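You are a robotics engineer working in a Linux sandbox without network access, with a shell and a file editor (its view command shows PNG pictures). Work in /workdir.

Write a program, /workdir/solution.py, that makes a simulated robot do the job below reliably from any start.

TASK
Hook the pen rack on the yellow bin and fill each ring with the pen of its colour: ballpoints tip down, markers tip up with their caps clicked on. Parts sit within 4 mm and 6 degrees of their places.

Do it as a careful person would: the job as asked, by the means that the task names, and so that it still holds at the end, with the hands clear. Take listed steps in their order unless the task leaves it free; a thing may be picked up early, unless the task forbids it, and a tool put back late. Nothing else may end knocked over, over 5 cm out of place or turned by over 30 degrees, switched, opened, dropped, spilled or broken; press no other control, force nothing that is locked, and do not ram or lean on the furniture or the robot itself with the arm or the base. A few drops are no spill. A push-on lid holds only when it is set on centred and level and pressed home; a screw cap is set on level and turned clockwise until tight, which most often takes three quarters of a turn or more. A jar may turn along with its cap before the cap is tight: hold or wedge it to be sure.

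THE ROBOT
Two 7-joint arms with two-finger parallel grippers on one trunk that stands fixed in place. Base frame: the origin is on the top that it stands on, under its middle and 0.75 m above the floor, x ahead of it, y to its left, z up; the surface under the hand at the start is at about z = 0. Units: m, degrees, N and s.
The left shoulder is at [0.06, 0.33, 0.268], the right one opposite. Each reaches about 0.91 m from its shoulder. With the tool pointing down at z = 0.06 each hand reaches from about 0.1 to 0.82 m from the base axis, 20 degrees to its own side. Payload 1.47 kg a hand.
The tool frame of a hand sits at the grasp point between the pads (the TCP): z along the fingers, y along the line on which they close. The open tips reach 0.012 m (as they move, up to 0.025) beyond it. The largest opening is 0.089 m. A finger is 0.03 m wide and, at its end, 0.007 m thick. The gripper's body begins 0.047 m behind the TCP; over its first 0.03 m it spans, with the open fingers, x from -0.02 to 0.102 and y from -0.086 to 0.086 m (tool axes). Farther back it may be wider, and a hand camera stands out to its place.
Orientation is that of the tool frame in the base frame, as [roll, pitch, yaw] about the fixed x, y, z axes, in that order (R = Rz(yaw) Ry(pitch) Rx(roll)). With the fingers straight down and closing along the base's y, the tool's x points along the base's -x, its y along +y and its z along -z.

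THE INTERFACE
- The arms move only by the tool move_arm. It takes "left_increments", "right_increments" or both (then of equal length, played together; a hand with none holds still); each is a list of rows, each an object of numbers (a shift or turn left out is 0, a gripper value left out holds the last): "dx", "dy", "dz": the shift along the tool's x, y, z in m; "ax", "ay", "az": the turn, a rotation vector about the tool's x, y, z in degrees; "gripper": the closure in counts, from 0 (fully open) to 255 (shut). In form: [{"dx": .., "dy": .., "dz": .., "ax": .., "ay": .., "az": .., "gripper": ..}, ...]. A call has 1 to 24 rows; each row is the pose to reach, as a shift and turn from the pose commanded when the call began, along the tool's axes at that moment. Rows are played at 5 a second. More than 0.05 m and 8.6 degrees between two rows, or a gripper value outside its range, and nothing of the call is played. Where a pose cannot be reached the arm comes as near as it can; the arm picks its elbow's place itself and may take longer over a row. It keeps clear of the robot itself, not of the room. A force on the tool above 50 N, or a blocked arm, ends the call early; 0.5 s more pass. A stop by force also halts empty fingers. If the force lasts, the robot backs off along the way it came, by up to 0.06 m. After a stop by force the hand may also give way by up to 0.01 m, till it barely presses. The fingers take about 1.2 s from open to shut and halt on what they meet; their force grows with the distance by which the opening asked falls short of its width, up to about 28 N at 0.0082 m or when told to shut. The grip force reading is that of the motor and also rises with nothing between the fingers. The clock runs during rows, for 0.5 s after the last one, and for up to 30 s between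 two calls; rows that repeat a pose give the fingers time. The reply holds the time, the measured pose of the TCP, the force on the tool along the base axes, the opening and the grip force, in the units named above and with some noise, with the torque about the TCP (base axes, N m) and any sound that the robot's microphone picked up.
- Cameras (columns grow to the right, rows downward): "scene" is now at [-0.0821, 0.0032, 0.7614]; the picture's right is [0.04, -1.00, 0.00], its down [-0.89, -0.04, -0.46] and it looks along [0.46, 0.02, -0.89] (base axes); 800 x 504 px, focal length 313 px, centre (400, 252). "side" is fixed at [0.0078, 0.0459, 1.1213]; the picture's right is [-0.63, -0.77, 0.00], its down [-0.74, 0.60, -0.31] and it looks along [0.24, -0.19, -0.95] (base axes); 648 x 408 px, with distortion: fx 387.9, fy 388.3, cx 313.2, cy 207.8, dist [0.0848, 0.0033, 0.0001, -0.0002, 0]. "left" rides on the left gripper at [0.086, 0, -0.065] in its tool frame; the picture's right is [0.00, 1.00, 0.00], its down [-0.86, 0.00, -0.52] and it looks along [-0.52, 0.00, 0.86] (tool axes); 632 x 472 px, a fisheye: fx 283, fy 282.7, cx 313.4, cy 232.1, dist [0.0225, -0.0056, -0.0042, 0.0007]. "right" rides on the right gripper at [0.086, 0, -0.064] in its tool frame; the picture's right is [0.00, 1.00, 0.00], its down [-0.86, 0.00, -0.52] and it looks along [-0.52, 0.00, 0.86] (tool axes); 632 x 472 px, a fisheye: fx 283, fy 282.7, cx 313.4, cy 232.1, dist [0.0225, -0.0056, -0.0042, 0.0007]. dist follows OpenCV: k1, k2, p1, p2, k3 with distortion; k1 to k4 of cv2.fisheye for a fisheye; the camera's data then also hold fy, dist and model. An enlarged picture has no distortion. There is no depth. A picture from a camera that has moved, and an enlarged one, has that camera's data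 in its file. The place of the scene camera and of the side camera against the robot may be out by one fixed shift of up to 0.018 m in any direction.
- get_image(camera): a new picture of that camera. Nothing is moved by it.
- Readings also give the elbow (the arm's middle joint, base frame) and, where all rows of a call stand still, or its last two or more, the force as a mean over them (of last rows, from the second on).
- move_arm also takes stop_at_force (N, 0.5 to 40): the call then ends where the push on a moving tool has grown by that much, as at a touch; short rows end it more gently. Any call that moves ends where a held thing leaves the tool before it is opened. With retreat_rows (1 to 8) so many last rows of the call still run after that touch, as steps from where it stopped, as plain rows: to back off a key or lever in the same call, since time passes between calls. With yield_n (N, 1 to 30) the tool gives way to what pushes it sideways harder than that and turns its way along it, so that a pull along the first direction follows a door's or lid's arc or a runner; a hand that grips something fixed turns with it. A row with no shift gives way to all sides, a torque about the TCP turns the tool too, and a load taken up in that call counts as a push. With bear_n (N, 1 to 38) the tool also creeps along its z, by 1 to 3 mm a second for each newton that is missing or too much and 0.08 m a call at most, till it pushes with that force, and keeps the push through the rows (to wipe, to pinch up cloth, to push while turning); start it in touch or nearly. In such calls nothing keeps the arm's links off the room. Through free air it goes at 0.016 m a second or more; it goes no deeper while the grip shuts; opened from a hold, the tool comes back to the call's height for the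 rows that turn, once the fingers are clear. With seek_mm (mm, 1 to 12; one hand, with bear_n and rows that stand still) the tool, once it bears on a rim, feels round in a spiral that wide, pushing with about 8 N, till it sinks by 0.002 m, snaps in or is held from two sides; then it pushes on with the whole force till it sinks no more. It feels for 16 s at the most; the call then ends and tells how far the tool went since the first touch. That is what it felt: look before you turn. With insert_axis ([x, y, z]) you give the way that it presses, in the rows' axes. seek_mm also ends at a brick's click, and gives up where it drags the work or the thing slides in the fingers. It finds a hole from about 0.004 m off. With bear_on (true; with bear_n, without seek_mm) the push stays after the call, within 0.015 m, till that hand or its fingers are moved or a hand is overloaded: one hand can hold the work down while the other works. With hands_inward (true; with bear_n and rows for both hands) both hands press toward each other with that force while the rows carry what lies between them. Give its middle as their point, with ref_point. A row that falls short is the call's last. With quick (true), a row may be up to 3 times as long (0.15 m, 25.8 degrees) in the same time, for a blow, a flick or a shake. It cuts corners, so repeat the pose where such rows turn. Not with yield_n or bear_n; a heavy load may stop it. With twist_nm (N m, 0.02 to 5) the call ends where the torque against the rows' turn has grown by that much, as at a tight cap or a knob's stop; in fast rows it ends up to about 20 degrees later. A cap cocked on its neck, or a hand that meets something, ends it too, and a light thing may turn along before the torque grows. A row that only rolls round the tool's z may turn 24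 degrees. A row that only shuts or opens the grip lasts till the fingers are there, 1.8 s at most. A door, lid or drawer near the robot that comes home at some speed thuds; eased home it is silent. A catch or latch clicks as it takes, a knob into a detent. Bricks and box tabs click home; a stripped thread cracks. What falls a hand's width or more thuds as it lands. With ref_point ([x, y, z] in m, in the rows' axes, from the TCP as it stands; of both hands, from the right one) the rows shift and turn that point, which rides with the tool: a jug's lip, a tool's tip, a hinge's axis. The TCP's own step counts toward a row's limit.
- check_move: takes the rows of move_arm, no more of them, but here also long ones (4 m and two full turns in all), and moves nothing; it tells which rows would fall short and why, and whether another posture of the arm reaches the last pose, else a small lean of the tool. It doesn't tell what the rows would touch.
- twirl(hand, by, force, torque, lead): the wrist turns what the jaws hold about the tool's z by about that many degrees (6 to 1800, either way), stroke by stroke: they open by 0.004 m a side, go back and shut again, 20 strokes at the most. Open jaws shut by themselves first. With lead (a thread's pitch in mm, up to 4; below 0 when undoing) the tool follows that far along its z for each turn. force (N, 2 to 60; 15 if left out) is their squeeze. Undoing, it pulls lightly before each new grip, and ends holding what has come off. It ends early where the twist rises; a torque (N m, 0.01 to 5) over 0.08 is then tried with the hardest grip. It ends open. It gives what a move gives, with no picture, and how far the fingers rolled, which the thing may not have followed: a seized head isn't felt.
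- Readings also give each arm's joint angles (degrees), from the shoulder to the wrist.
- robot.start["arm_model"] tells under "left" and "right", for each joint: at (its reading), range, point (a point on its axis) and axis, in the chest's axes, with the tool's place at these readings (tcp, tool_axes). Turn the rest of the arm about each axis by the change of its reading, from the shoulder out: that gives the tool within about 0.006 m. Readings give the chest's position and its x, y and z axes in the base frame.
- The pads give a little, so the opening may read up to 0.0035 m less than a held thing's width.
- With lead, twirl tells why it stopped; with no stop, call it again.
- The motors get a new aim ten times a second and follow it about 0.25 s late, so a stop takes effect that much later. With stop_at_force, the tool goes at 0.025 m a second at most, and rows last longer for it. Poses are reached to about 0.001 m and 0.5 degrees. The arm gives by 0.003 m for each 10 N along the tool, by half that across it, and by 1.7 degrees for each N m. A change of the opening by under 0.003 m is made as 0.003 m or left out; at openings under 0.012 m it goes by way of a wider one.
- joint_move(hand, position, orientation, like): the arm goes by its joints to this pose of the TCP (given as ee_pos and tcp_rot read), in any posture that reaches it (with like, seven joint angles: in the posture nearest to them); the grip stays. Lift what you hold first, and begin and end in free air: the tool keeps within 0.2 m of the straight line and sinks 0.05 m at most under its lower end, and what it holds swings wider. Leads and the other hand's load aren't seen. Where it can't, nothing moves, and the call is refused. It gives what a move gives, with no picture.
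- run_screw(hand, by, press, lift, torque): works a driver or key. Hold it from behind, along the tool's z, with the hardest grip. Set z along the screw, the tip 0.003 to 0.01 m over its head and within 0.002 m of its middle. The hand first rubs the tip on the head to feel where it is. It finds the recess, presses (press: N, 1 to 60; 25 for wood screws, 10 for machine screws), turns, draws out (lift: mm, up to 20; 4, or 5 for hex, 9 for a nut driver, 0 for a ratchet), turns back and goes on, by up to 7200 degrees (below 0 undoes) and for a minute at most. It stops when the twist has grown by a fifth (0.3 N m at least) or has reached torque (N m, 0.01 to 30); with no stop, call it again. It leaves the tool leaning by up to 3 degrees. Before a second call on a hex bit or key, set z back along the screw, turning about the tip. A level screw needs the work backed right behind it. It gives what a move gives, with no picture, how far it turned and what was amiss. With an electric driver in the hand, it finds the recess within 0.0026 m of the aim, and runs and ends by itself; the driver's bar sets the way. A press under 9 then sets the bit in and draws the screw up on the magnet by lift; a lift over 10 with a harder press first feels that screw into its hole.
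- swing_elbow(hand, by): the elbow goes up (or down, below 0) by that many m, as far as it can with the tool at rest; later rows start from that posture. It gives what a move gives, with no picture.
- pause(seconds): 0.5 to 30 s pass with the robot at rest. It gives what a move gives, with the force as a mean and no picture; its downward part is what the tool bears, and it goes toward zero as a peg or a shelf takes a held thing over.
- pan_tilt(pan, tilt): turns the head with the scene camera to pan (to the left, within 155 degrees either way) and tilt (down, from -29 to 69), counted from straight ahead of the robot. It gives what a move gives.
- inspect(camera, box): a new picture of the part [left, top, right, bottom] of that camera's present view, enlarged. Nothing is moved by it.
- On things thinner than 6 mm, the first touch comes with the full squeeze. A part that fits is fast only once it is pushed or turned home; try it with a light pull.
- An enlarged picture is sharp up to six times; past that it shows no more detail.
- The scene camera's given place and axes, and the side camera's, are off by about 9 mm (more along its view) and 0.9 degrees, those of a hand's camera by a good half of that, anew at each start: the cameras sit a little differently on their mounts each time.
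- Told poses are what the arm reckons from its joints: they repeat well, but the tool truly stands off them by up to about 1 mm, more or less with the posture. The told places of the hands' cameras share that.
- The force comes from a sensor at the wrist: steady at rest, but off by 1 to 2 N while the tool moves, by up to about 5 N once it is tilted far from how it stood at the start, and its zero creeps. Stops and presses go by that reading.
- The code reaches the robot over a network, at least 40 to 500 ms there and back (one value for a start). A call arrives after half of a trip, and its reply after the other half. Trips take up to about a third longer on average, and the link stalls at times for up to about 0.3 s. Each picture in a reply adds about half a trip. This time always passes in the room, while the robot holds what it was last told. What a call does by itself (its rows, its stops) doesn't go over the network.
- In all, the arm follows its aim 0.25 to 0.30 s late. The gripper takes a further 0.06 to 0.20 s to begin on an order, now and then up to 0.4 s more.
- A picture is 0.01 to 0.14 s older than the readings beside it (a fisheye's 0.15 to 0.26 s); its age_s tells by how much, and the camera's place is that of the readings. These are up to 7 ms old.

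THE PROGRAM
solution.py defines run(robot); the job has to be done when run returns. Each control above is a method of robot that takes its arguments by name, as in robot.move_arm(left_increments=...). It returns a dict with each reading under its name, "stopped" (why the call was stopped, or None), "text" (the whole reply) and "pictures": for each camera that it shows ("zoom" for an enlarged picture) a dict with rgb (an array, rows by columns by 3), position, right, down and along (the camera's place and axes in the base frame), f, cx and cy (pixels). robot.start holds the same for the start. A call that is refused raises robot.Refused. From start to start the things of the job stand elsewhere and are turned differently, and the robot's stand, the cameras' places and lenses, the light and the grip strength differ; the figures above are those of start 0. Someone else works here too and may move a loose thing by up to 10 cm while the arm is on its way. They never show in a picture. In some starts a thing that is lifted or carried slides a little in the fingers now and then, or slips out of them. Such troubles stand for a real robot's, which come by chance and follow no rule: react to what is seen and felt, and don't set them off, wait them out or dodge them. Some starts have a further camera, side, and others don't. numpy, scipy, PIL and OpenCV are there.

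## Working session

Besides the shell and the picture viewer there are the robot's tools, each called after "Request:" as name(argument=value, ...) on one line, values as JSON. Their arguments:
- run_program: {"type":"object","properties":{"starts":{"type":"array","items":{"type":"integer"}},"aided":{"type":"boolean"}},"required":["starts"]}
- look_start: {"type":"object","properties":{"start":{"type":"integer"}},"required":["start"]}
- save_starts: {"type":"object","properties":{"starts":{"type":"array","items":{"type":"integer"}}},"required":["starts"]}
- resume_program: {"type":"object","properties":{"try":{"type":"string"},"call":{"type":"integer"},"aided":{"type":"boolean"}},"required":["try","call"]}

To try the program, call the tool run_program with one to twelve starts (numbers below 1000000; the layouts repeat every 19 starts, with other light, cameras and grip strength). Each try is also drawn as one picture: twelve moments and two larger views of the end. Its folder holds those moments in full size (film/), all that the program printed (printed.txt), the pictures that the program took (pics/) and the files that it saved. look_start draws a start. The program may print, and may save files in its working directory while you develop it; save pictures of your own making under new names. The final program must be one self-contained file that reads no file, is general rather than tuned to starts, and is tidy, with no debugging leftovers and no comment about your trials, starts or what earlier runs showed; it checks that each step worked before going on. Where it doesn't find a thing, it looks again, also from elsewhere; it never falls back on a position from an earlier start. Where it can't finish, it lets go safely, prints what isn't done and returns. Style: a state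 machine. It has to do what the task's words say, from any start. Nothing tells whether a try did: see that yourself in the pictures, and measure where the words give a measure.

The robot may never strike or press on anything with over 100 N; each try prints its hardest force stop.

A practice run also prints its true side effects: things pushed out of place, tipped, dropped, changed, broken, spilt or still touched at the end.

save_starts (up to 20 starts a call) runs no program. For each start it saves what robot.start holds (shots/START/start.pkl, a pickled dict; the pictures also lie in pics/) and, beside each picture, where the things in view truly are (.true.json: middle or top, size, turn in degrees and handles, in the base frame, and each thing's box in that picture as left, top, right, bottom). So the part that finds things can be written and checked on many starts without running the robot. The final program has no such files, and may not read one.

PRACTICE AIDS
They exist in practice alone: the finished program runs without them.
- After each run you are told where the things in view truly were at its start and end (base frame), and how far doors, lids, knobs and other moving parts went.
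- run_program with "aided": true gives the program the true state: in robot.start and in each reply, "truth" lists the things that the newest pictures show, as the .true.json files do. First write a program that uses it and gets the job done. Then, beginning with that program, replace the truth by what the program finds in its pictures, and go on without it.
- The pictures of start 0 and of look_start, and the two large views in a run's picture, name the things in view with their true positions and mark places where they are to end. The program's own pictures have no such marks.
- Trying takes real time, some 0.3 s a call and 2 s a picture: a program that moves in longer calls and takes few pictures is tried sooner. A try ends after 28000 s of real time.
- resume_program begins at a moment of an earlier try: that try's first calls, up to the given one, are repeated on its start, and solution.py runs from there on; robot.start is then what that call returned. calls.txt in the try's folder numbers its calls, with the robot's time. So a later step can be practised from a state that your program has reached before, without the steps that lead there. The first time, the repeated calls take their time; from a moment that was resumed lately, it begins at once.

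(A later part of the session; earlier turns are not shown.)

```bash
cd /workdir; head -c 28000 src/i_job.py
```

```text
# ---------------------------------------------------------------- the job

SURE = 0.65
LEAST_OUTLINE = {"rack": 0.7, "marker": 0.68, "ballpoint": 0.57, "cap": 0.8}
MOST_SETBACKS = 7
MOST_LOOKS = 9
HAND_CHANGE_COST = 0.5
SET_DOWN_COST = 12
FAILURE_COST = 5
PRESS_FORCE = 32
MOST_NUDGE = 0.038
SLIDES = (0.0005, 0.0025, 0.006)
AIM_OUT = 0.0004


class Job:
    """The state machine. Each state is a method that does one step, checks it and returns the next state."""

    def __init__(self, robot):
        self.body = Body(robot)
        self.planner, self.eyes = Planner(self.body), Eyes(self.body)
        self.things = make_things()
        self.table = Table(self.things)
        self.todo, self.undone = [name for name in self.things if name != "bin"], []
        self.bin = self.rack = self.focus = self.overview = None
        self.tall = NO_BALLS  # what stands high on the table, apart from the job's things
        self.placed = {}  # poses in the rack's frame
        self.waited = set()  # things that have been put off
        self.vacated = {}  # where things lay
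        self.nudged = np.zeros(3)  # how far the bin has been slid
        self.away = set(HANDS)  # the arms that are not parked
        # The present step: who takes what, from where, how it is held (in the tool's frame) and from which side it goes home.
        self.hand = self.thing = self.sighting = self.rest = self.grip = self.held = self.azimuth = None
        self.setbacks = self.looks = 0
        self.attempt, self.failures = None, Counter()  # a hand with its kind of grip or its side, and how often each has failed

    def run(self, state):
        while state:
            try:
                trace("STATE", self, state)
                state = state()
            except Trouble as trouble:
                self.setbacks += 1
                self.failures[self.attempt] += 1
                print(f"{self.thing.name if self.thing else 'survey'}: {trouble}")
                state = self.recover if self.setbacks < 2 * MOST_SETBACKS else self.report

    # ------------------------------------------------------------ what is where

    def furnish(self):
        """Tell the planner what stands in the way."""
        places = {name: self.rack @ place for name, place in self.placed.items()}
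        if self.bin is not None:
            places["bin"] = self.bin
        for name in self.todo[1:]:
            sighting = self.table.best(name, SURE)
            if sighting and (self.rest is None or not lies_on(self.table.middle(name, sighting), self.thing, self.rest, 0.015)):
                places[name] = sighting.pose
        self.planner.solids = [solid for name, place in places.items() for solid in solids_of(self.things[name], place)]
        self.planner.load = NO_BALLS if self.held is None else carry_balls(self.held, self.thing.balls)

    def showing(self, picture, name=None):
        """The picture, knowing which other things may hide this one."""
        places = {other: self.rack @ place for other, place in self.placed.items()}
        if self.held is not None:
            places[self.thing.name] = self.held_pose()
        return picture.behind(np.vstack([self.tall] + [carry_balls(place, self.things[other].balls) for other, place in places.items() if other != name]))

    def note(self, picture):
        """Search a picture for the things still to do, knowing what hides the table. Gives the new sightings."""
        screens = solids_of(self.things["bin"], self.bin)
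        rack = "rack" in self.todo and self.thing is not self.things["rack"] and self.table.best("rack", SURE)
        if rack:
            screens += solids_of(self.things["rack"], rack.pose)
        return self.table.note(self.showing(picture).behind(boxes=screens), self.todo[bool(rack):])

    def look_around(self):
        """Look down on the part of the table that most needs it."""
        spot = self.table.next_to_see(self.focus)
        trace("look at", spot)
        picture = self.look_down_on(spot, 0.33)
        if picture:
            self.note(picture)

    def map_tall(self, pictures, middle, radius):
        """Note what stands high within this circle, from pictures taken over it."""
        rack = "rack" in self.todo and self.table.best("rack", 0.4)
        tall = tall_points(pictures, [(self.things["bin"], self.bin)] + ([(self.things["rack"], rack.pose)] if rack else []))
        self.tall = np.vstack([self.tall, np.c_[tall, np.full(len(tall), TALL_MARGIN)]])
        self.planner.avoid(self.tall[:, :3])
        self.planner.seen.append((middle, radius))

    def find_bin(self, pictures):
        """Search the pictures for the bin; its outline tells its front from its back. Gives whether it is there."""
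        thing = self.things["bin"]
        sightings = sorted((sighting for picture in pictures for sighting in PaintMap(picture).search(thing)), key=lambda sighting: -sighting.worth)
        fits = [fit(pictures, thing.outline, sighting.pose @ level_pose(0, 0, 0, yaw), (0.02, 0.02, 0, 0, 0, 6), 0.04, sharpness=0.0006)
                for sighting in sightings[:3] for yaw in (0, 180)]
        place, found = max(fits, key=lambda result: result[1], default=(None, 0))
        trace("bin", place, found)
        if found > 0.8:
            self.bin = place
        return found > 0.8

    def find_home(self, picture):
        """Search a picture for the bin, or for the rack once that is on it; gives whether it is there."""
        picture = self.showing(picture, "rack")
        if "rack" not in self.placed:
            return self.find_bin([picture])
        return any(sighting.pose[2, 3] > 0.1 and self.fit_rack(picture, sighting.pose, 0.008) for sighting in PaintMap(picture).search(self.things["rack"]))

    def fit_bin(self, picture):
        """Measure where the bin stands; gives whether it was about where it had been."""
        place, found = fit([picture], self.things["bin"].outline, self.bin, (0.01, 0.01, 0, 0, 0, 3), 0.02, sharpness=0.0005)
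        trace("bin", place, found)
        if found > 0.75:
            self.bin, self.rack = place, place @ Rack.seat
        return found > 0.75

    def fit_rack(self, picture, guess, doubt):
        """Measure where the rack hangs; gives whether it was about where it was guessed to be."""
        rack, picture = self.things["rack"], self.showing(picture, "rack").behind(carry_balls(guess, Rack.tab))
        place, found = fit([picture], rack.outline, guess, (doubt, doubt, 0, 0, 0, 400 * doubt), 2 * doubt)
        share = paint_share(picture, place, sum(rack.rings.values(), []))
        trace("rack", place, found, share)
        if found < 0.35 or share < 0.25 or found + share < 0.85:
            return False
        self.rack, self.bin = place, place @ inverse(Rack.seat)
        return True

    def see_bin(self, picture):
        """Measure where the bin stands, by the rack on it if that can be; gives whether it was about where it had been."""
        return "rack" in self.placed and self.fit_rack(picture, self.rack, 0.008) or self.fit_bin(self.showing(picture, "bin"))

    def fit_hold(self, picture):
        """Measure how the thing lies in the fingers, allowing for a larger slide only where that fits better.
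        Gives whether the hold has changed much."""
        self.check_hold()
        picture, guess = self.showing(picture, self.thing.name), self.held_pose()
        pads = inverse(self.held) @ pose([0, 0, 0.018])
        fits = [fit([picture], self.thing.outline, guess, (slide, 0.0005, slide, 0.4, 1200 * slide, 0.4), 3 * slide, pads) for slide in SLIDES]
        place, found = fits[np.argmax([found - 0.05 * rank for rank, (_, found) in enumerate(fits)])]
        trace("hold", inverse(guess @ pads) @ place @ pads, [found for _, found in fits])
        if found < 0.5:
            return False
        self.held = inverse(self.body.pose(self.hand)) @ place
        return np.any(np.greater(gap(guess @ pads, place @ pads), (0.005, 5)))

    def fit_marker(self, picture):
        """Measure how the marker that the cap belongs on stands in its ring; gives whether it was seen."""
        marker = self.things[self.thing.name.split()[0]]
        place, found = fit([self.showing(picture, marker.name)], marker.outline, self.marker(), (0, 0.0007, 0.0007, 0, 2, 2), 0.008, IN_RING)
        trace("marker", place, found, carry(place, (0.136, 0, 0)))
        if found > 0.5:
            self.placed[marker.name] = inverse(self.rack) @ place
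        return found > 0.5

    def fit_rest(self, picture, guess):
        """How the thing rests, and how well that fits. Where its paints look alike both ways round, the outline decides.
        Its shadow or a gleam on it may pass for its edge, so the fine fit begins from either side too."""
        middle, upright = carry(guess, self.thing.middle), is_upright(guess)
        yaws = (0, 180) if self.thing.alike_ends and not upright else (0,)
        pivot, spin = pose(self.thing.middle, guess[:3, :3].T if upright else np.eye(3)), 0 if upright else 3
        starts = []
        for yaw in yaws:
            turned = level_pose(*middle, yaw) @ pose(-middle) @ guess
            rough, _ = fit([picture], self.thing.outline, turned, (0.008, 0.004, 0, 0, 0, spin), 0.016, pivot)
            starts += [turned] + [rough @ pose([0, aside, 0]) for aside in (0, 0.005, -0.005)]
        fits = [fit([picture], self.thing.outline, start, (0.003, 0.003, 0, 0, 0, spin), 0.005, pivot) for start in starts]
        trace("rest", max(fits, key=lambda result: result[1])[0], [found for _, found in fits])
        return max(fits, key=lambda result: result[1])

    def recognise(self, picture):
        """See from close by whether the sighting is the thing, and measure how that rests. Otherwise doubt the sighting."""
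        name, middle, found = self.thing.name, self.table.middle(self.thing.name, self.sighting), 0
        near = [sighting for sighting in self.note(picture)[name]
                if np.linalg.norm(self.table.middle(name, sighting) - middle) < 0.04 and sighting.match > 0.5]
        if near:
            picture = self.showing(self.eyes.look(self.hand, np.vstack([carry(sighting.pose, self.thing.surround) for sighting in near])))
            self.rest, found = max((self.fit_rest(picture, sighting.pose) for sighting in near), key=lambda result: result[1])
        lack = LEAST_OUTLINE[self.thing.sort] - 0.04 * min(2, len(self.table.doubts(name, self.sighting))) - found
        trace("match", [sighting.match for sighting in near], lack)
        if lack <= 0:
            self.table.confirm(self.thing, self.rest)
            self.furnish()
            return True
        self.table.doubt(name, self.sighting, 0.7 if lack < 0.12 else 0.35)
        if self.sighting.worth > SURE and not near:
            self.focus = middle
            self.table.unsee(middle)
        return False

    def fellows(self):
        """The other things of the present one's sort that are still to do."""
        return [name for name in self.todo if name != self.thing.name and self.things[name].sort == self.thing.sort]

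    def may_wait(self):
        return self.thing.name not in self.waited and bool(self.fellows())

    def check_hold(self):
        if abs(self.body.opening(self.hand) - self.thing.width + 0.001) > 0.003:
            raise Trouble("it is not in the fingers")

    def held_pose(self):
        return self.body.pose(self.hand) @ self.held

    def home(self):
        """Where the present thing belongs."""
        if self.thing.name == "rack":
            return self.bin @ Rack.seat
        if self.thing.sort == "cap":
            return self.marker() @ pose([CAP_SEAT, 0, 0])
        return standing(self.hole() - UP * Rack.depth, self.azimuth)

    def hole(self):
        return carry(self.rack, Rack.holes[self.thing.name])

    def depth(self):
        """How far the held pen's lower end is down its ring."""
        return self.hole()[2] - self.held_pose()[2, 3]

    def marker(self):
        return self.rack @ self.placed[self.thing.name.split()[0]]

    # ------------------------------------------------------------ planning

    def path_home(self, azimuth, held):
        if self.thing.name == "rack":
            return hook_path(self.home(), held)
        return cap_path(self.marker(), azimuth, held) if self.thing.sort == "cap" else ring_path(self.hole(), azimuth, held)

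    def deliveries(self, hand, held):
        """Plans to take the thing home if it is held so; each one's choice is its azimuth."""
        roll = math.degrees(math.atan2(held[1, 2], held[1, 1]))
        azimuths = [0] if self.thing.name == "rack" else bearing(self.rack[:3, 0]) - roll + np.arange(0, 360, 15)
        paths = [self.path_home(azimuth, held) for azimuth in azimuths]
        roomy = np.flatnonzero(self.planner.room_for([path[:-2] for path in paths], carry_balls(held, self.thing.balls)) > 0)
        paths = [paths[index] + way_out(paths[index][-1], self.thing) for index in roomy]
        plans = self.planner.plans(hand, paths, gripper_balls(self.thing.width + OPEN_BARELY)) if paths else []
        plans = [plan._replace(choice=azimuths[roomy[plan.choice]]) for plan in plans]
        return sorted((plan._replace(cost=plan.cost + self.failures[self.side(hand, plan.choice)]) for plan in plans), key=lambda plan: plan.cost)

    def side(self, hand, azimuth):
        return hand, "side", round(azimuth / 15) % 24

    def margin(self):
        """The room that the hand has to leave as it takes a thing: more once something has gone wrong."""
        return 0.003 + 0.001 * min(self.setbacks, 3)

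    def transfers(self, rests):
        """Plans to take the thing from one of these rests toward its home, the easiest first; each one's choice is a rest and a grip."""
        transfers = []
        for grips in grips_for(self.thing, rests[0]):
            options = list(itertools.product(rests, grips))
            for hand in HANDS:
                onward = dict.fromkeys(DETOURS, SET_DOWN_COST)
                for plan in self.planner.plans(hand, [grip_path(*option) for option in options], grip_balls(grips[0], self.margin())):
                    rest, grip = options[plan.choice]
                    if grip.kind not in onward:
                        onward[grip.kind] = min((way.cost for way in self.deliveries(hand, inverse(grip.tool))), default=SET_DOWN_COST)
                    extra = grip.cost + onward[grip.kind] + HAND_CHANGE_COST * (hand != self.hand) + FAILURE_COST * self.failures[hand, grip.kind]
                    transfers.append(plan._replace(cost=plan.cost + extra, choice=(rest, grip)))
            if any(self.failures[plan.hand, plan.choice[1].kind] < 2 for plan in transfers):
                break
        return sorted(transfers, key=lambda plan: plan.cost)

    def nudge_needed(self):
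        """The shift that takes the bin away from a thing close beside it, if there is any leeway left for that."""
        x, y, _ = carry(inverse(self.bin) @ self.rest, self.thing.middle)
        beyond = np.abs([x, y]) - Bin.half
        away = -np.sign((x, y)[beyond.argmax()]) * self.bin[:3, beyond.argmax()]
        shift = MOST_NUDGE * away - self.nudged
        return shift if -0.01 < beyond.max() < 0.07 and shift @ away > 0.01 and self.setbacks < MOST_SETBACKS else None

    def resume(self):
        """The state that goes on from where the present thing is."""
        return self.bring if self.held is not None else self.check if self.thing.name in self.placed else self.find

    def park(self, hand):
        if hand in self.away:
            self.planner.travel(self.planner.parked[hand])
            self.away.remove(hand)

    def move(self, plans):
        """Swing the first plan's arm to one of its plans, the other arm being out of the way. Gives that plan's choice."""
        if not plans:
            raise NoWay("no arm can get there")
        hand = plans[0].hand
        self.park(HANDS[hand == "left"])
        self.hand = hand
        self.away.add(hand)
        return self.planner.travel([plan for plan in plans if plan.hand == hand]).choice

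    def look_from(self, poses):
        """A picture from whichever of the tool's poses is easiest to reach, if any is. A hand that holds a thing looks itself."""
        self.furnish()
        hands = HANDS if self.held is None else [self.hand]
        plans = [plan for hand in hands for plan in self.planner.plans(hand, [[tool] for tool in poses], self.planner.carried(hand))]
        try:
            self.move(sorted(plans, key=lambda plan: plan.cost + 2 * HAND_CHANGE_COST * (plan.hand != self.hand)))
        except NoWay:
            return None
        return self.eyes.look(self.hand)

    def look_down_on(self, spot, height):
        return self.look_from([pose(spot + height * UP, fingers_down(yaw, -12)) for yaw in range(0, 360, 45)])

    def look_at_rack(self, place):
        """An enlarged picture of the rack, and of the present thing at this place."""
        return self.eyes.look(self.hand, np.vstack([carry(place, self.thing.surround), carry(self.rack, Rack.surround)]))

    def settle(self, target):
        """Glide to the target, and take up what the held thing's lower end still lacks."""
        self.body.go(self.hand, target, rest=1)
        lack = (target @ self.held)[:3, 3] - self.held_pose()[:3, 3]
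        self.body.go(self.hand, shifted(target, lack), rest=1)

    def feel_in(self, seat):
        """Lower the rack between the bin's sides; where it lands on one, the torque tells which. Gives the seat as felt."""
        body, hand = self.body, self.hand
        self.settle(seat @ pose([0.009, 0, 0.06]) @ inverse(self.held))
        idle = body.moment(hand)
        for step in (0.002, 0.0016, 0.0013, 0.001, 0.001, 0.001):
            if not body.glide(hand, shifted(body.aims[hand], UP * (seat[2, 3] + 0.012 - self.held_pose()[2, 3])), stride=0.005, stop_at_force=5)["stopped"]:
                return seat
            body.rise(hand, -0.002, rest=2)
            aside = -np.sign((body.moment(hand) - idle) @ seat[:3, 0]) * step * seat[:3, 1]
            trace("landed", self.held_pose()[2, 3] - seat[2, 3], body.moment(hand) - idle, aside)
            body.rise(hand, 0.006)
            body.go(hand, shifted(body.aims[hand], aside), rest=1)
            seat = shifted(seat, aside)
        raise Trouble("it did not go into the bin")

    # ------------------------------------------------------------ states

    def survey(self):
        """Park the arms, and look the table over with the head and then with the nearer hand."""
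        head = Picture(self.body.views["scene"])
        self.focus = head.eye - head.frame[:3, 2] * head.eye[2] / head.frame[2, 2]
        for hand, side in zip(HANDS, (1, -1)):
            shoulder = self.body.chains[hand].shoulder * [1, 1, 0]
            azimuth = side * np.clip(side * bearing(shoulder - self.focus) % 360, 80, 135)
            poses = [[pose(shoulder + 0.36 * heading(azimuth) + 0.42 * UP, fingers_down(azimuth + yaw))] for yaw in (0, 90, 180, 270)]
            self.planner.parked[hand] = self.planner.plans(hand, poses, gripper_balls(FULL_OPENING))[:1]
        hands = sorted(HANDS, key=lambda hand: -np.linalg.norm(self.body.chains[hand].shoulder - self.focus))
        for hand in hands:
            calibrated = self.eyes.calibrate(hand, self.body.robot.start["pictures"][hand])
            self.park(hand)
            if not calibrated:
                self.eyes.calibrate(hand, self.eyes.look(hand).data)
        self.overview = self.eyes.look("scene")
        self.table.note(self.overview, ["bin", "rack"])
        return self.sweep

    def sweep(self):
        """Pass a camera along the near side of the bin, to find the bin and whatever stands tall behind it."""
        sighting = self.table.best("bin", 0.3)
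        if sighting:
            self.focus = sighting.pose[:3, 3]
        self.hand = min(HANDS, key=lambda hand: np.linalg.norm(self.body.chains[hand].shoulder - self.focus))
        out, pictures = bearing(self.focus), []
        for aside in (-0.15, -0.05, 0.05, 0.15):
            picture = self.look_from([pose(self.focus - 0.13 * heading(out) + aside * heading(out + 90) + 0.36 * UP, fingers_down(out + 180, 10))])
            if picture:
                pictures.append(picture)
                self.table.note(picture, ["rack"])
        if not self.find_bin(pictures):
            raise Trouble("the bin is not to be seen")
        self.focus = self.bin[:3, 3]
        self.map_tall(pictures, self.focus, 0.5)
        self.table.centre = self.focus
        self.table.unseen[:] = 1
        for picture in [self.overview, *pictures]:
            self.note(picture)
        self.look_around()
        return self.choose

    def choose(self):
        """Turn to the next thing, leaving out those that have nothing to go on."""
        self.thing = self.rest = None
        self.setbacks = self.looks = 0
        self.failures.clear()
        while self.todo and ("rack" in self.undone or self.todo[0].split()[0] in self.undone):
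            self.undone.append(self.todo.pop(0))
        if not self.todo:
            return self.finish
        self.thing, self.focus = self.things[self.todo[0]], self.bin[:3, 3]
        return self.find

    def find(self):
        """Take the best sighting of the thing; without a good one, look from elsewhere and ask for less."""
        self.rest = None
        self.sighting = self.table.best(self.thing.name, SURE - 0.04 * self.looks)
        if self.sighting:
            return self.scout if self.planner.beyond_seen(self.table.middle(self.thing.name, self.sighting)) > -0.06 else self.approach
        if self.looks >= MOST_LOOKS:
            print(f"{self.thing.name}: not found")
            return self.give_up
        self.looks += 1
        self.look_around()
        return self.find

    def scout(self):
        """The sighting is at the edge of what has been looked over: see from high up what stands round it."""
        middle = self.table.middle(self.thing.name, self.sighting) * [1, 1, 0]
        pictures = [self.look_down_on(spot, 0.36) for spot in circle(middle - 0.06 * heading(bearing(middle - self.table.centre)), 0.06, 3)[:, :3]]
        pictures = [picture for picture in pictures if picture]
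        if len(pictures) < 2:
            self.table.doubt(self.thing.name, self.sighting, 0.2)
            return self.find
        self.map_tall(pictures, middle, 0.15)
        for picture in pictures:
            self.note(picture)
        return self.find

    def approach(self):
        """Bring the hand that suits best over the sighting."""
        self.rest = self.sighting.pose
        self.furnish()
        transfers = self.transfers([self.rest])
        trace("sighting", self.sighting.pose, self.sighting.worth, transfers and (transfers[0].cost, transfers[0].hand, transfers[0].choice[1].kind))
        if self.may_wait() and (not transfers or transfers[0].choice[1].kind in ("rake", "pinch")):
            return self.put_off
        if not transfers:
            return self.peer
        try:
            _, self.grip = self.move(transfers)
        except Trouble as trouble:
            self.table.doubt(self.thing.name, self.sighting, 0.7 if isinstance(trouble, NoWay) else 0.2)
            raise
        self.attempt = self.hand, self.grip.kind
        return self.examine

    def put_off(self):
        """Take the others of its sort first: one of them may lie in the way."""
        self.waited.add(self.thing.name)
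        self.todo.insert(len(self.fellows()), self.todo.pop(0))
        return self.choose

    def peer(self):
        """No hand can get at the sighting: see from above whether it is the thing, and if so whether the bin is in its way."""
        try:
            picture = self.look_down_on(self.table.middle(self.thing.name, self.sighting), 0.2)
        except Trouble:
            self.table.doubt(self.thing.name, self.sighting, 0.2)
            raise
        if not picture:
            self.table.doubt(self.thing.name, self.sighting, 0.35)
        elif self.recognise(picture) and not self.transfers([self.rest]):
            if self.nudge_needed() is None:
                raise Trouble("no hand can get at it")
            return self.nudge
        return self.find

    def nudge(self):
        """There is no room for the hand between the thing and the bin: take the bin by a wall and slide it a little."""
        body, shift = self.body, self.nudge_needed()
        self.setbacks += 1
        plans = [plan for hand in HANDS for plan in self.planner.plans(hand, wall_paths(self.bin), gripper_balls(WALL_OPENING))]
        choice = self.move(sorted(plans, key=lambda plan: plan.cost))
        if not self.see_bin(self.eyes.look(self.hand)):
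            return self.relocate
        above, *_, tool = wall_paths(self.bin)[choice]
        body.go(self.hand, above, opening=WALL_OPENING)
        body.go(self.hand, tool, stride=0.008, stop_at_force=5)
        if not 0.002 < body.set_opening(self.hand, 0) < 0.016:
            raise Trouble("the bin's wall is not in the fingers")
        body.glide(self.hand, shifted(tool, shift), stride=0.004, stop_at_force=8)
        shift = (body.pose(self.hand) - tool)[:3, 3] * [1, 1, 0]
        self.nudged, self.bin, self.rack = self.nudged + shift, shifted(self.bin, shift), shifted(self.rack, shift)
        body.set_opening(self.hand, WALL_OPENING)
        body.go(self.hand, shifted(above, shift), stride=0.02)
        self.see_bin(self.eyes.look(self.hand))
        return self.find

    def examine(self):
        """Make sure that it is the thing, and settle on a grip."""
        if not self.recognise(self.eyes.look(self.hand)):
            return self.find
        grips = [grip for grips in grips_for(self.thing, self.rest) for grip in grips if grip.kind == self.grip.kind]
        paths = [[self.body.aims[self.hand]] + grip_path(self.rest, grip) for grip in grips]
        plans = self.planner.plans(self.hand, paths, grip_balls(self.grip, self.margin() - 0.001), tries=1) if grips else []
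        if not plans or np.linalg.norm(carry(self.rest, self.thing.middle) - self.table.middle(self.thing.name, self.sighting)) > 0.03:
            self.setbacks += 1
            return self.find if self.setbacks < MOST_SETBACKS else self.give_up
        self.grip = grips[min(plans, key=lambda plan: plan.cost + grips[plan.choice].cost).choice]
        trace("grip", self.grip, self.grip.tool)
        return self.grasp

    def grasp(self):
        """Come down gently, feel for the table if the thing is flat on it, and shut the fingers."""
        body, hand = self.body, self.hand
        _, above, _, tool = pick_path(self.rest @ self.grip.tool)
        body.go(hand, above, opening=self.grip.opening)
        if self.thing.name == "rack" or is_upright(self.rest):
            body.go(hand, tool, stride=0.005, stop_at_force=6)
        else:
            body.go(hand, tool @ pose([0, 0, -0.007]), stride=0.005, stop_at_force=6)
            body.glide(hand, tool @ pose([0, 0, 0.005]), stride=0.002, stop_at_force=3)
            growth = 0 if self.grip.kind == "rake" else fingertip_reach(self.thing.width) - fingertip_reach(self.grip.opening)
            level = body.pose(hand)[2, 3] - tool[2, 3] + TIP_GAP + growth
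            trace("touch", level)
            if level > 0.003:
                raise Trouble("the fingers came down on something")
            self.rest, tool = shifted(self.rest, UP * level), shifted(tool, UP * level)
            body.go(hand, tool, rest=1)
        if self.grip.kind == "rake":
            return self.drag
        if body.set_opening(hand, 0) < 0.002:
            self.table.lose(self.thing.name, tool[:3, 3])
            self.table.doubt(self.thing.name, self.sighting, 0.7)
        self.check_hold()
        self.held = in_pads(tool, body.pose(hand), self.rest)
        self.table.vacate(self.thing, self.rest)
        self.placed.pop(self.thing.name, None)
        retur
```

```bash
cd /workdir; tail -c +28001 src/i_job.py
```

```text
n self.lift

    def drag(self):
        """Draw the thing over the table into the open, and leave it there."""
        body, hand = self.body, self.hand
        drawn, above = rake_path(body.aims[hand])
        body.glide(hand, shifted(drawn, UP * 0.0005), stride=0.005, stop_at_force=6)
        self.table.confirm(self.thing, shifted(self.rest, (body.pose(hand)[:3, 3] - (self.rest @ self.grip.tool)[:3, 3]) * [1, 1, 0]))
        body.go(hand, above, stride=0.02)
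        self.setbacks += 1
        return self.find

    def lift(self):
        tool = self.body.aims[self.hand]
        self.vacated.setdefault(self.thing.name, self.rest)
        self.body.go(self.hand, pick_path(tool)[0], stride=0.02)
        self.check_hold()
        return self.bring

    def bring(self):
        """Carry the thing to where the camera sees its home."""
        self.furnish()
        plans = [] if self.grip.kind in DETOURS else self.deliveries(self.hand, self.held)
        trace("deliveries", plans[:3])
        try:
            self.azimuth = self.move(plans)
        except NoWay:
            self.failures[self.hand, self.grip.kind] += 3
            self.setbacks += 1
            return self.set_down
        self.attempt = self.side(self.hand, self.azimuth)
        self.check_hold()
        return self.hook if self.thing.name == "rack" else self.press if self.thing.sort == "cap" else self.insert

    def set_down(self):
        """Lay the thing down where something lay before, if possible so that it can be taken home from there."""
        body, hand = self.body, self.hand
        self.furnish()
        tilt = pose((0, 0, 0), turn("z", -bearing(self.rest[:3, 1]) + 90)) @ pose(UP * self.rest[2, 3], self.rest[:3, :3])
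        rests = [level_pose(*carry(place, self.things[name].middle)[:2], 0, bearing(place[:3, 1]) - 90 + yaw) @ pose(-carry(tilt, self.thing.middle) * [1, 1, 0]) @ tilt
                 for name, place in self.vacated.items() if name == self.thing.name or self.things[name].sort != "cap"
                 for yaw in range(0, 360, 45 if name == "rack" else 180)]
        plans = self.planner.plans(hand, [pick_path(rest @ self.grip.tool) for rest in rests], gripper_balls(self.grip.opening))
        if not plans:
            raise Trouble("there is no place to put it down")
        onward = self.transfers([rests[choice] for choice in {plan.choice for plan in plans}])
        plans = [plan._replace(cost=plan.cost + next((way.cost for way in onward if way.choice[0] is rests[plan.choice]), 2 * SET_DOWN_COST)) for plan in plans]
        rest = rests[self.move(sorted(plans, key=lambda plan: plan.cost))]
        trace("set down", rest, min(plan.cost for plan in plans))
        view, above, _, tool = pick_path(rest @ self.grip.tool)
        body.go(hand, above)
        body.glide(hand, shifted(tool, -UP * 0.004), stride=0.004, stop_at_force=3)
        self.check_hold()
        body.rise(hand, 0.001)
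        self.table.confirm(self.thing, rest)
        self.held = None
        body.set_opening(hand, self.grip.opening)
        body.go(hand, view, stride=0.02)
        return self.find if self.setbacks < MOST_SETBACKS else self.give_up

    def relocate(self):
        """The bin is not where it was: look for it, or for the rack on it, from here and then from above on either side."""
        self.setbacks += 1
        if self.find_home(self.eyes.look(self.hand)):
            return self.resume()
        for aside in (0, 0.12, -0.12):
            above = self.bin[:3, 3] + aside * self.bin[:3, 0] + 0.42 * UP
            picture = self.look_from([pose(above + 0.1 * heading(yaw + 180), fingers_down(yaw)) for yaw in range(0, 360, 45)])
            if picture and self.find_home(picture):
                return self.resume()
        self.undone.append("rack")
        self.setbacks = max(self.setbacks, MOST_SETBACKS)
        raise Trouble("the bin is not to be seen")

    def hook(self):
        """Lower the rack into the bin, draw it against the back wall and let it down over the rim."""
        body, hand = self.body, self.hand
        picture = self.eyes.look(hand)
        self.fit_hold(picture)
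        if not self.fit_bin(self.showing(picture, "bin")):
            return self.relocate
        seat = self.feel_in(self.home())
        back = -0.004
        drawn, eased, down = (seat @ pose([along, 0, up]) @ inverse(self.held) for along, up in ((back, 0.012), (back + 0.001, 0.012), (back + 0.001, -0.004)))
        body.go(hand, drawn, stride=0.003, rest=1)
        body.go(hand, eased, rest=1)
        body.glide(hand, down, stride=0.003, stop_at_force=5)
        self.check_hold()
        trace("height", self.held_pose()[2, 3] - seat[2, 3])
        if self.held_pose()[2, 3] - seat[2, 3] > 0.0025:
            raise Trouble("it did not go down on the bin")
        self.rack = seat @ pose([back, 0, 0])
        return self.let_go

    def insert(self):
        """Line the pen up over its ring and lower it to the bottom; where it catches on the rim, feel round for the hole."""
        body, hand = self.body, self.hand
        picture = self.look_at_rack(self.held_pose())
        if not self.fit_rack(picture, self.rack, 0.008):
            return self.relocate
        if self.fit_hold(picture):
            self.setbacks += 1
            return self.bring
        _, near, above, hover, _ = self.path_home(self.azimuth, self.held)
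        body.go(hand, near)
        body.go(hand, above)
        body.go(hand, hover, stride=0.005, stop_at_force=6)
        self.fit_rack(self.eyes.look(hand, self.hole() + circle(np.zeros(3), 0.07, 8)[:, :3]), self.rack, 0.003)
        self.settle(shifted(self.path_home(self.azimuth, self.held)[3], AIM_OUT * heading(self.azimuth) - 0.003 * UP))
        touched = body.glide(hand, shifted(body.aims[hand], -UP * (Rack.depth + HOVER + 0.003)), stride=0.003, stop_at_force=4)["stopped"]
        for _ in range(3):
            self.check_hold()
            trace("depth", self.hole() - self.held_pose()[:3, 3], self.depth())
            if touched and -0.01 < self.depth() < 0.7 * Rack.depth:
                body.seek(hand)
        if not touched or self.depth() < 0.7 * Rack.depth:
            raise Trouble("it did not go into its ring")
        return self.let_go

    def press(self):
        """Line the cap up over its marker's nib, and press harder and harder until it snaps on."""
        body, hand = self.body, self.hand
        picture = self.look_at_rack(self.held_pose())
        if not self.fit_rack(picture, self.rack, 0.008):
            return self.relocate
        self.fit_hold(picture)
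        self.fit_marker(picture)
        for stop in self.path_home(self.azimuth, self.held)[1:3]:
            body.go(hand, stop)
        picture = self.look_at_rack(self.held_pose())
        rack_seen = self.fit_rack(picture, self.rack, 0.003)
        self.fit_hold(picture)
        if not self.fit_marker(picture) and not rack_seen:
            raise Trouble("its marker is not to be seen")
        self.settle(standing(carry(self.marker(), (NIB_END, 0, 0)) + UP * 0.004, self.azimuth) @ inverse(self.held))
        home, idle = standing(self.home()[:3, 3], self.azimuth) @ inverse(self.held), body.force(hand)[2]
        for beyond in np.arange(0.009, 0.035, 0.003):
            reply = body.glide(hand, shifted(home, -UP * beyond), stride=0.003, stop_at_force=PRESS_FORCE)
            trace("pressed", self.held_pose()[:3, 3] - self.home()[:3, 3], body.force(hand), reply.get("heard"))
            if reply.get("heard") or body.force(hand)[2] - idle > PRESS_FORCE or self.held_pose()[2, 3] - self.home()[2, 3] > 0.012:
                break
        self.check_hold()
        if not reply.get("heard") and self.held_pose()[2, 3] - self.home()[2, 3] > 0.005:
            raise Trouble("it did not go on its marker")
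        body.glide(hand, shifted(home, UP * (body.pose(hand)[2, 3] - home[2, 3])), stride=0.005)
        return self.let_go

    def let_go(self):
        """Open the fingers, where there is room so wide that a leaning ballpoint stays clear of them, and draw them off."""
        body, hand = self.body, self.hand
        body.rise(hand, 0.0005)
        path, opening = [body.aims[hand], *way_out(body.aims[hand], self.thing)], self.thing.width + OPEN_BARELY
        wider = (0.004, 0.002) if self.thing.sort == "ballpoint" else ()
        body.set_opening(hand, opening + next((more for more in wider if self.planner.room_for([path], gripper_balls(opening + more))[0] > 0), 0))
        self.held = None
        self.placed[self.thing.name] = inverse(self.rack) @ (self.rack if self.thing.name == "rack" else self.home())
        for stop in path[1:]:
            body.go(hand, stop, stride=gap(body.aims[hand], stop)[0] / 2.9)
        return self.check

    def check(self):
        """See that the thing sits where it belongs."""
        name = self.thing.name
        if name == "rack":
            picture = self.eyes.look(self.hand)
            place, found = fit([picture], self.thing.outline, self.rack, (0.005, 0.005, 0.005, 1, 1, 3), 0.01)
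            self.fit_bin(self.showing(picture, "bin"))
            self.rack = level_pose(*place[:2, 3], Rack.seat[2, 3], bearing(place[:3, 0]))
        else:
            picture = self.look_at_rack(self.home())
            if not self.fit_rack(picture, self.rack, 0.008):
                return self.relocate
            place, found = fit([self.showing(picture, name)], self.thing.outline, self.home(), (0.002, 0.001, 0.001, 0, 2, 2), 0.006, IN_RING)
        trace("check", inverse(self.home()) @ place, found)
        if found < (0.3 if self.thing.sort == "ballpoint" else 0.5) or gap(self.home(), place)[0] > 0.008:
            raise Trouble("it is not to be seen in its place")
        self.todo.pop(0)
        return self.choose

    def recover(self):
        """Rise clear, and go on from what is in the fingers."""
        body, hand = self.body, self.hand
        if self.thing is None:
            return self.report if self.setbacks >= 3 else self.finish if not self.todo else self.survey
        if self.held is None or body.opening(hand) < self.thing.width - 0.004:
            self.focus = body.pose(hand)[:3, 3]
            if self.held is not None:
                self.held = None
                self.table.lose(self.thing.name, self.focus)
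                self.looks = 0
            body.set_opening(hand, self.thing.width + OPEN_WIDER)
        if body.pose(hand)[2, 3] < 0.28:
            body.rise(hand, max(0.065, 0.16 - body.pose(hand)[2, 3]), stride=0.015)
        if self.setbacks >= MOST_SETBACKS:
            return self.give_up if self.held is None else self.set_down
        if self.held is not None:
            return self.bring
        self.placed.pop(self.thing.name, None)
        return self.relocate if np.linalg.norm((self.focus - self.bin[:3, 3])[:2]) < 0.2 else self.find

    def give_up(self):
        self.undone.append(self.todo.pop(0))
        return self.choose

    def finish(self):
        self.furnish()
        for hand in HANDS:
            self.park(hand)
        return self.report

    def report(self):
        left = dict.fromkeys(self.undone + self.todo)
        print(f"Not done: {', '.join(left)}." if left else "The rack is on the bin and all pens are in it.")


def run(robot):
    job = Job(robot)
    job.run(job.survey)
```

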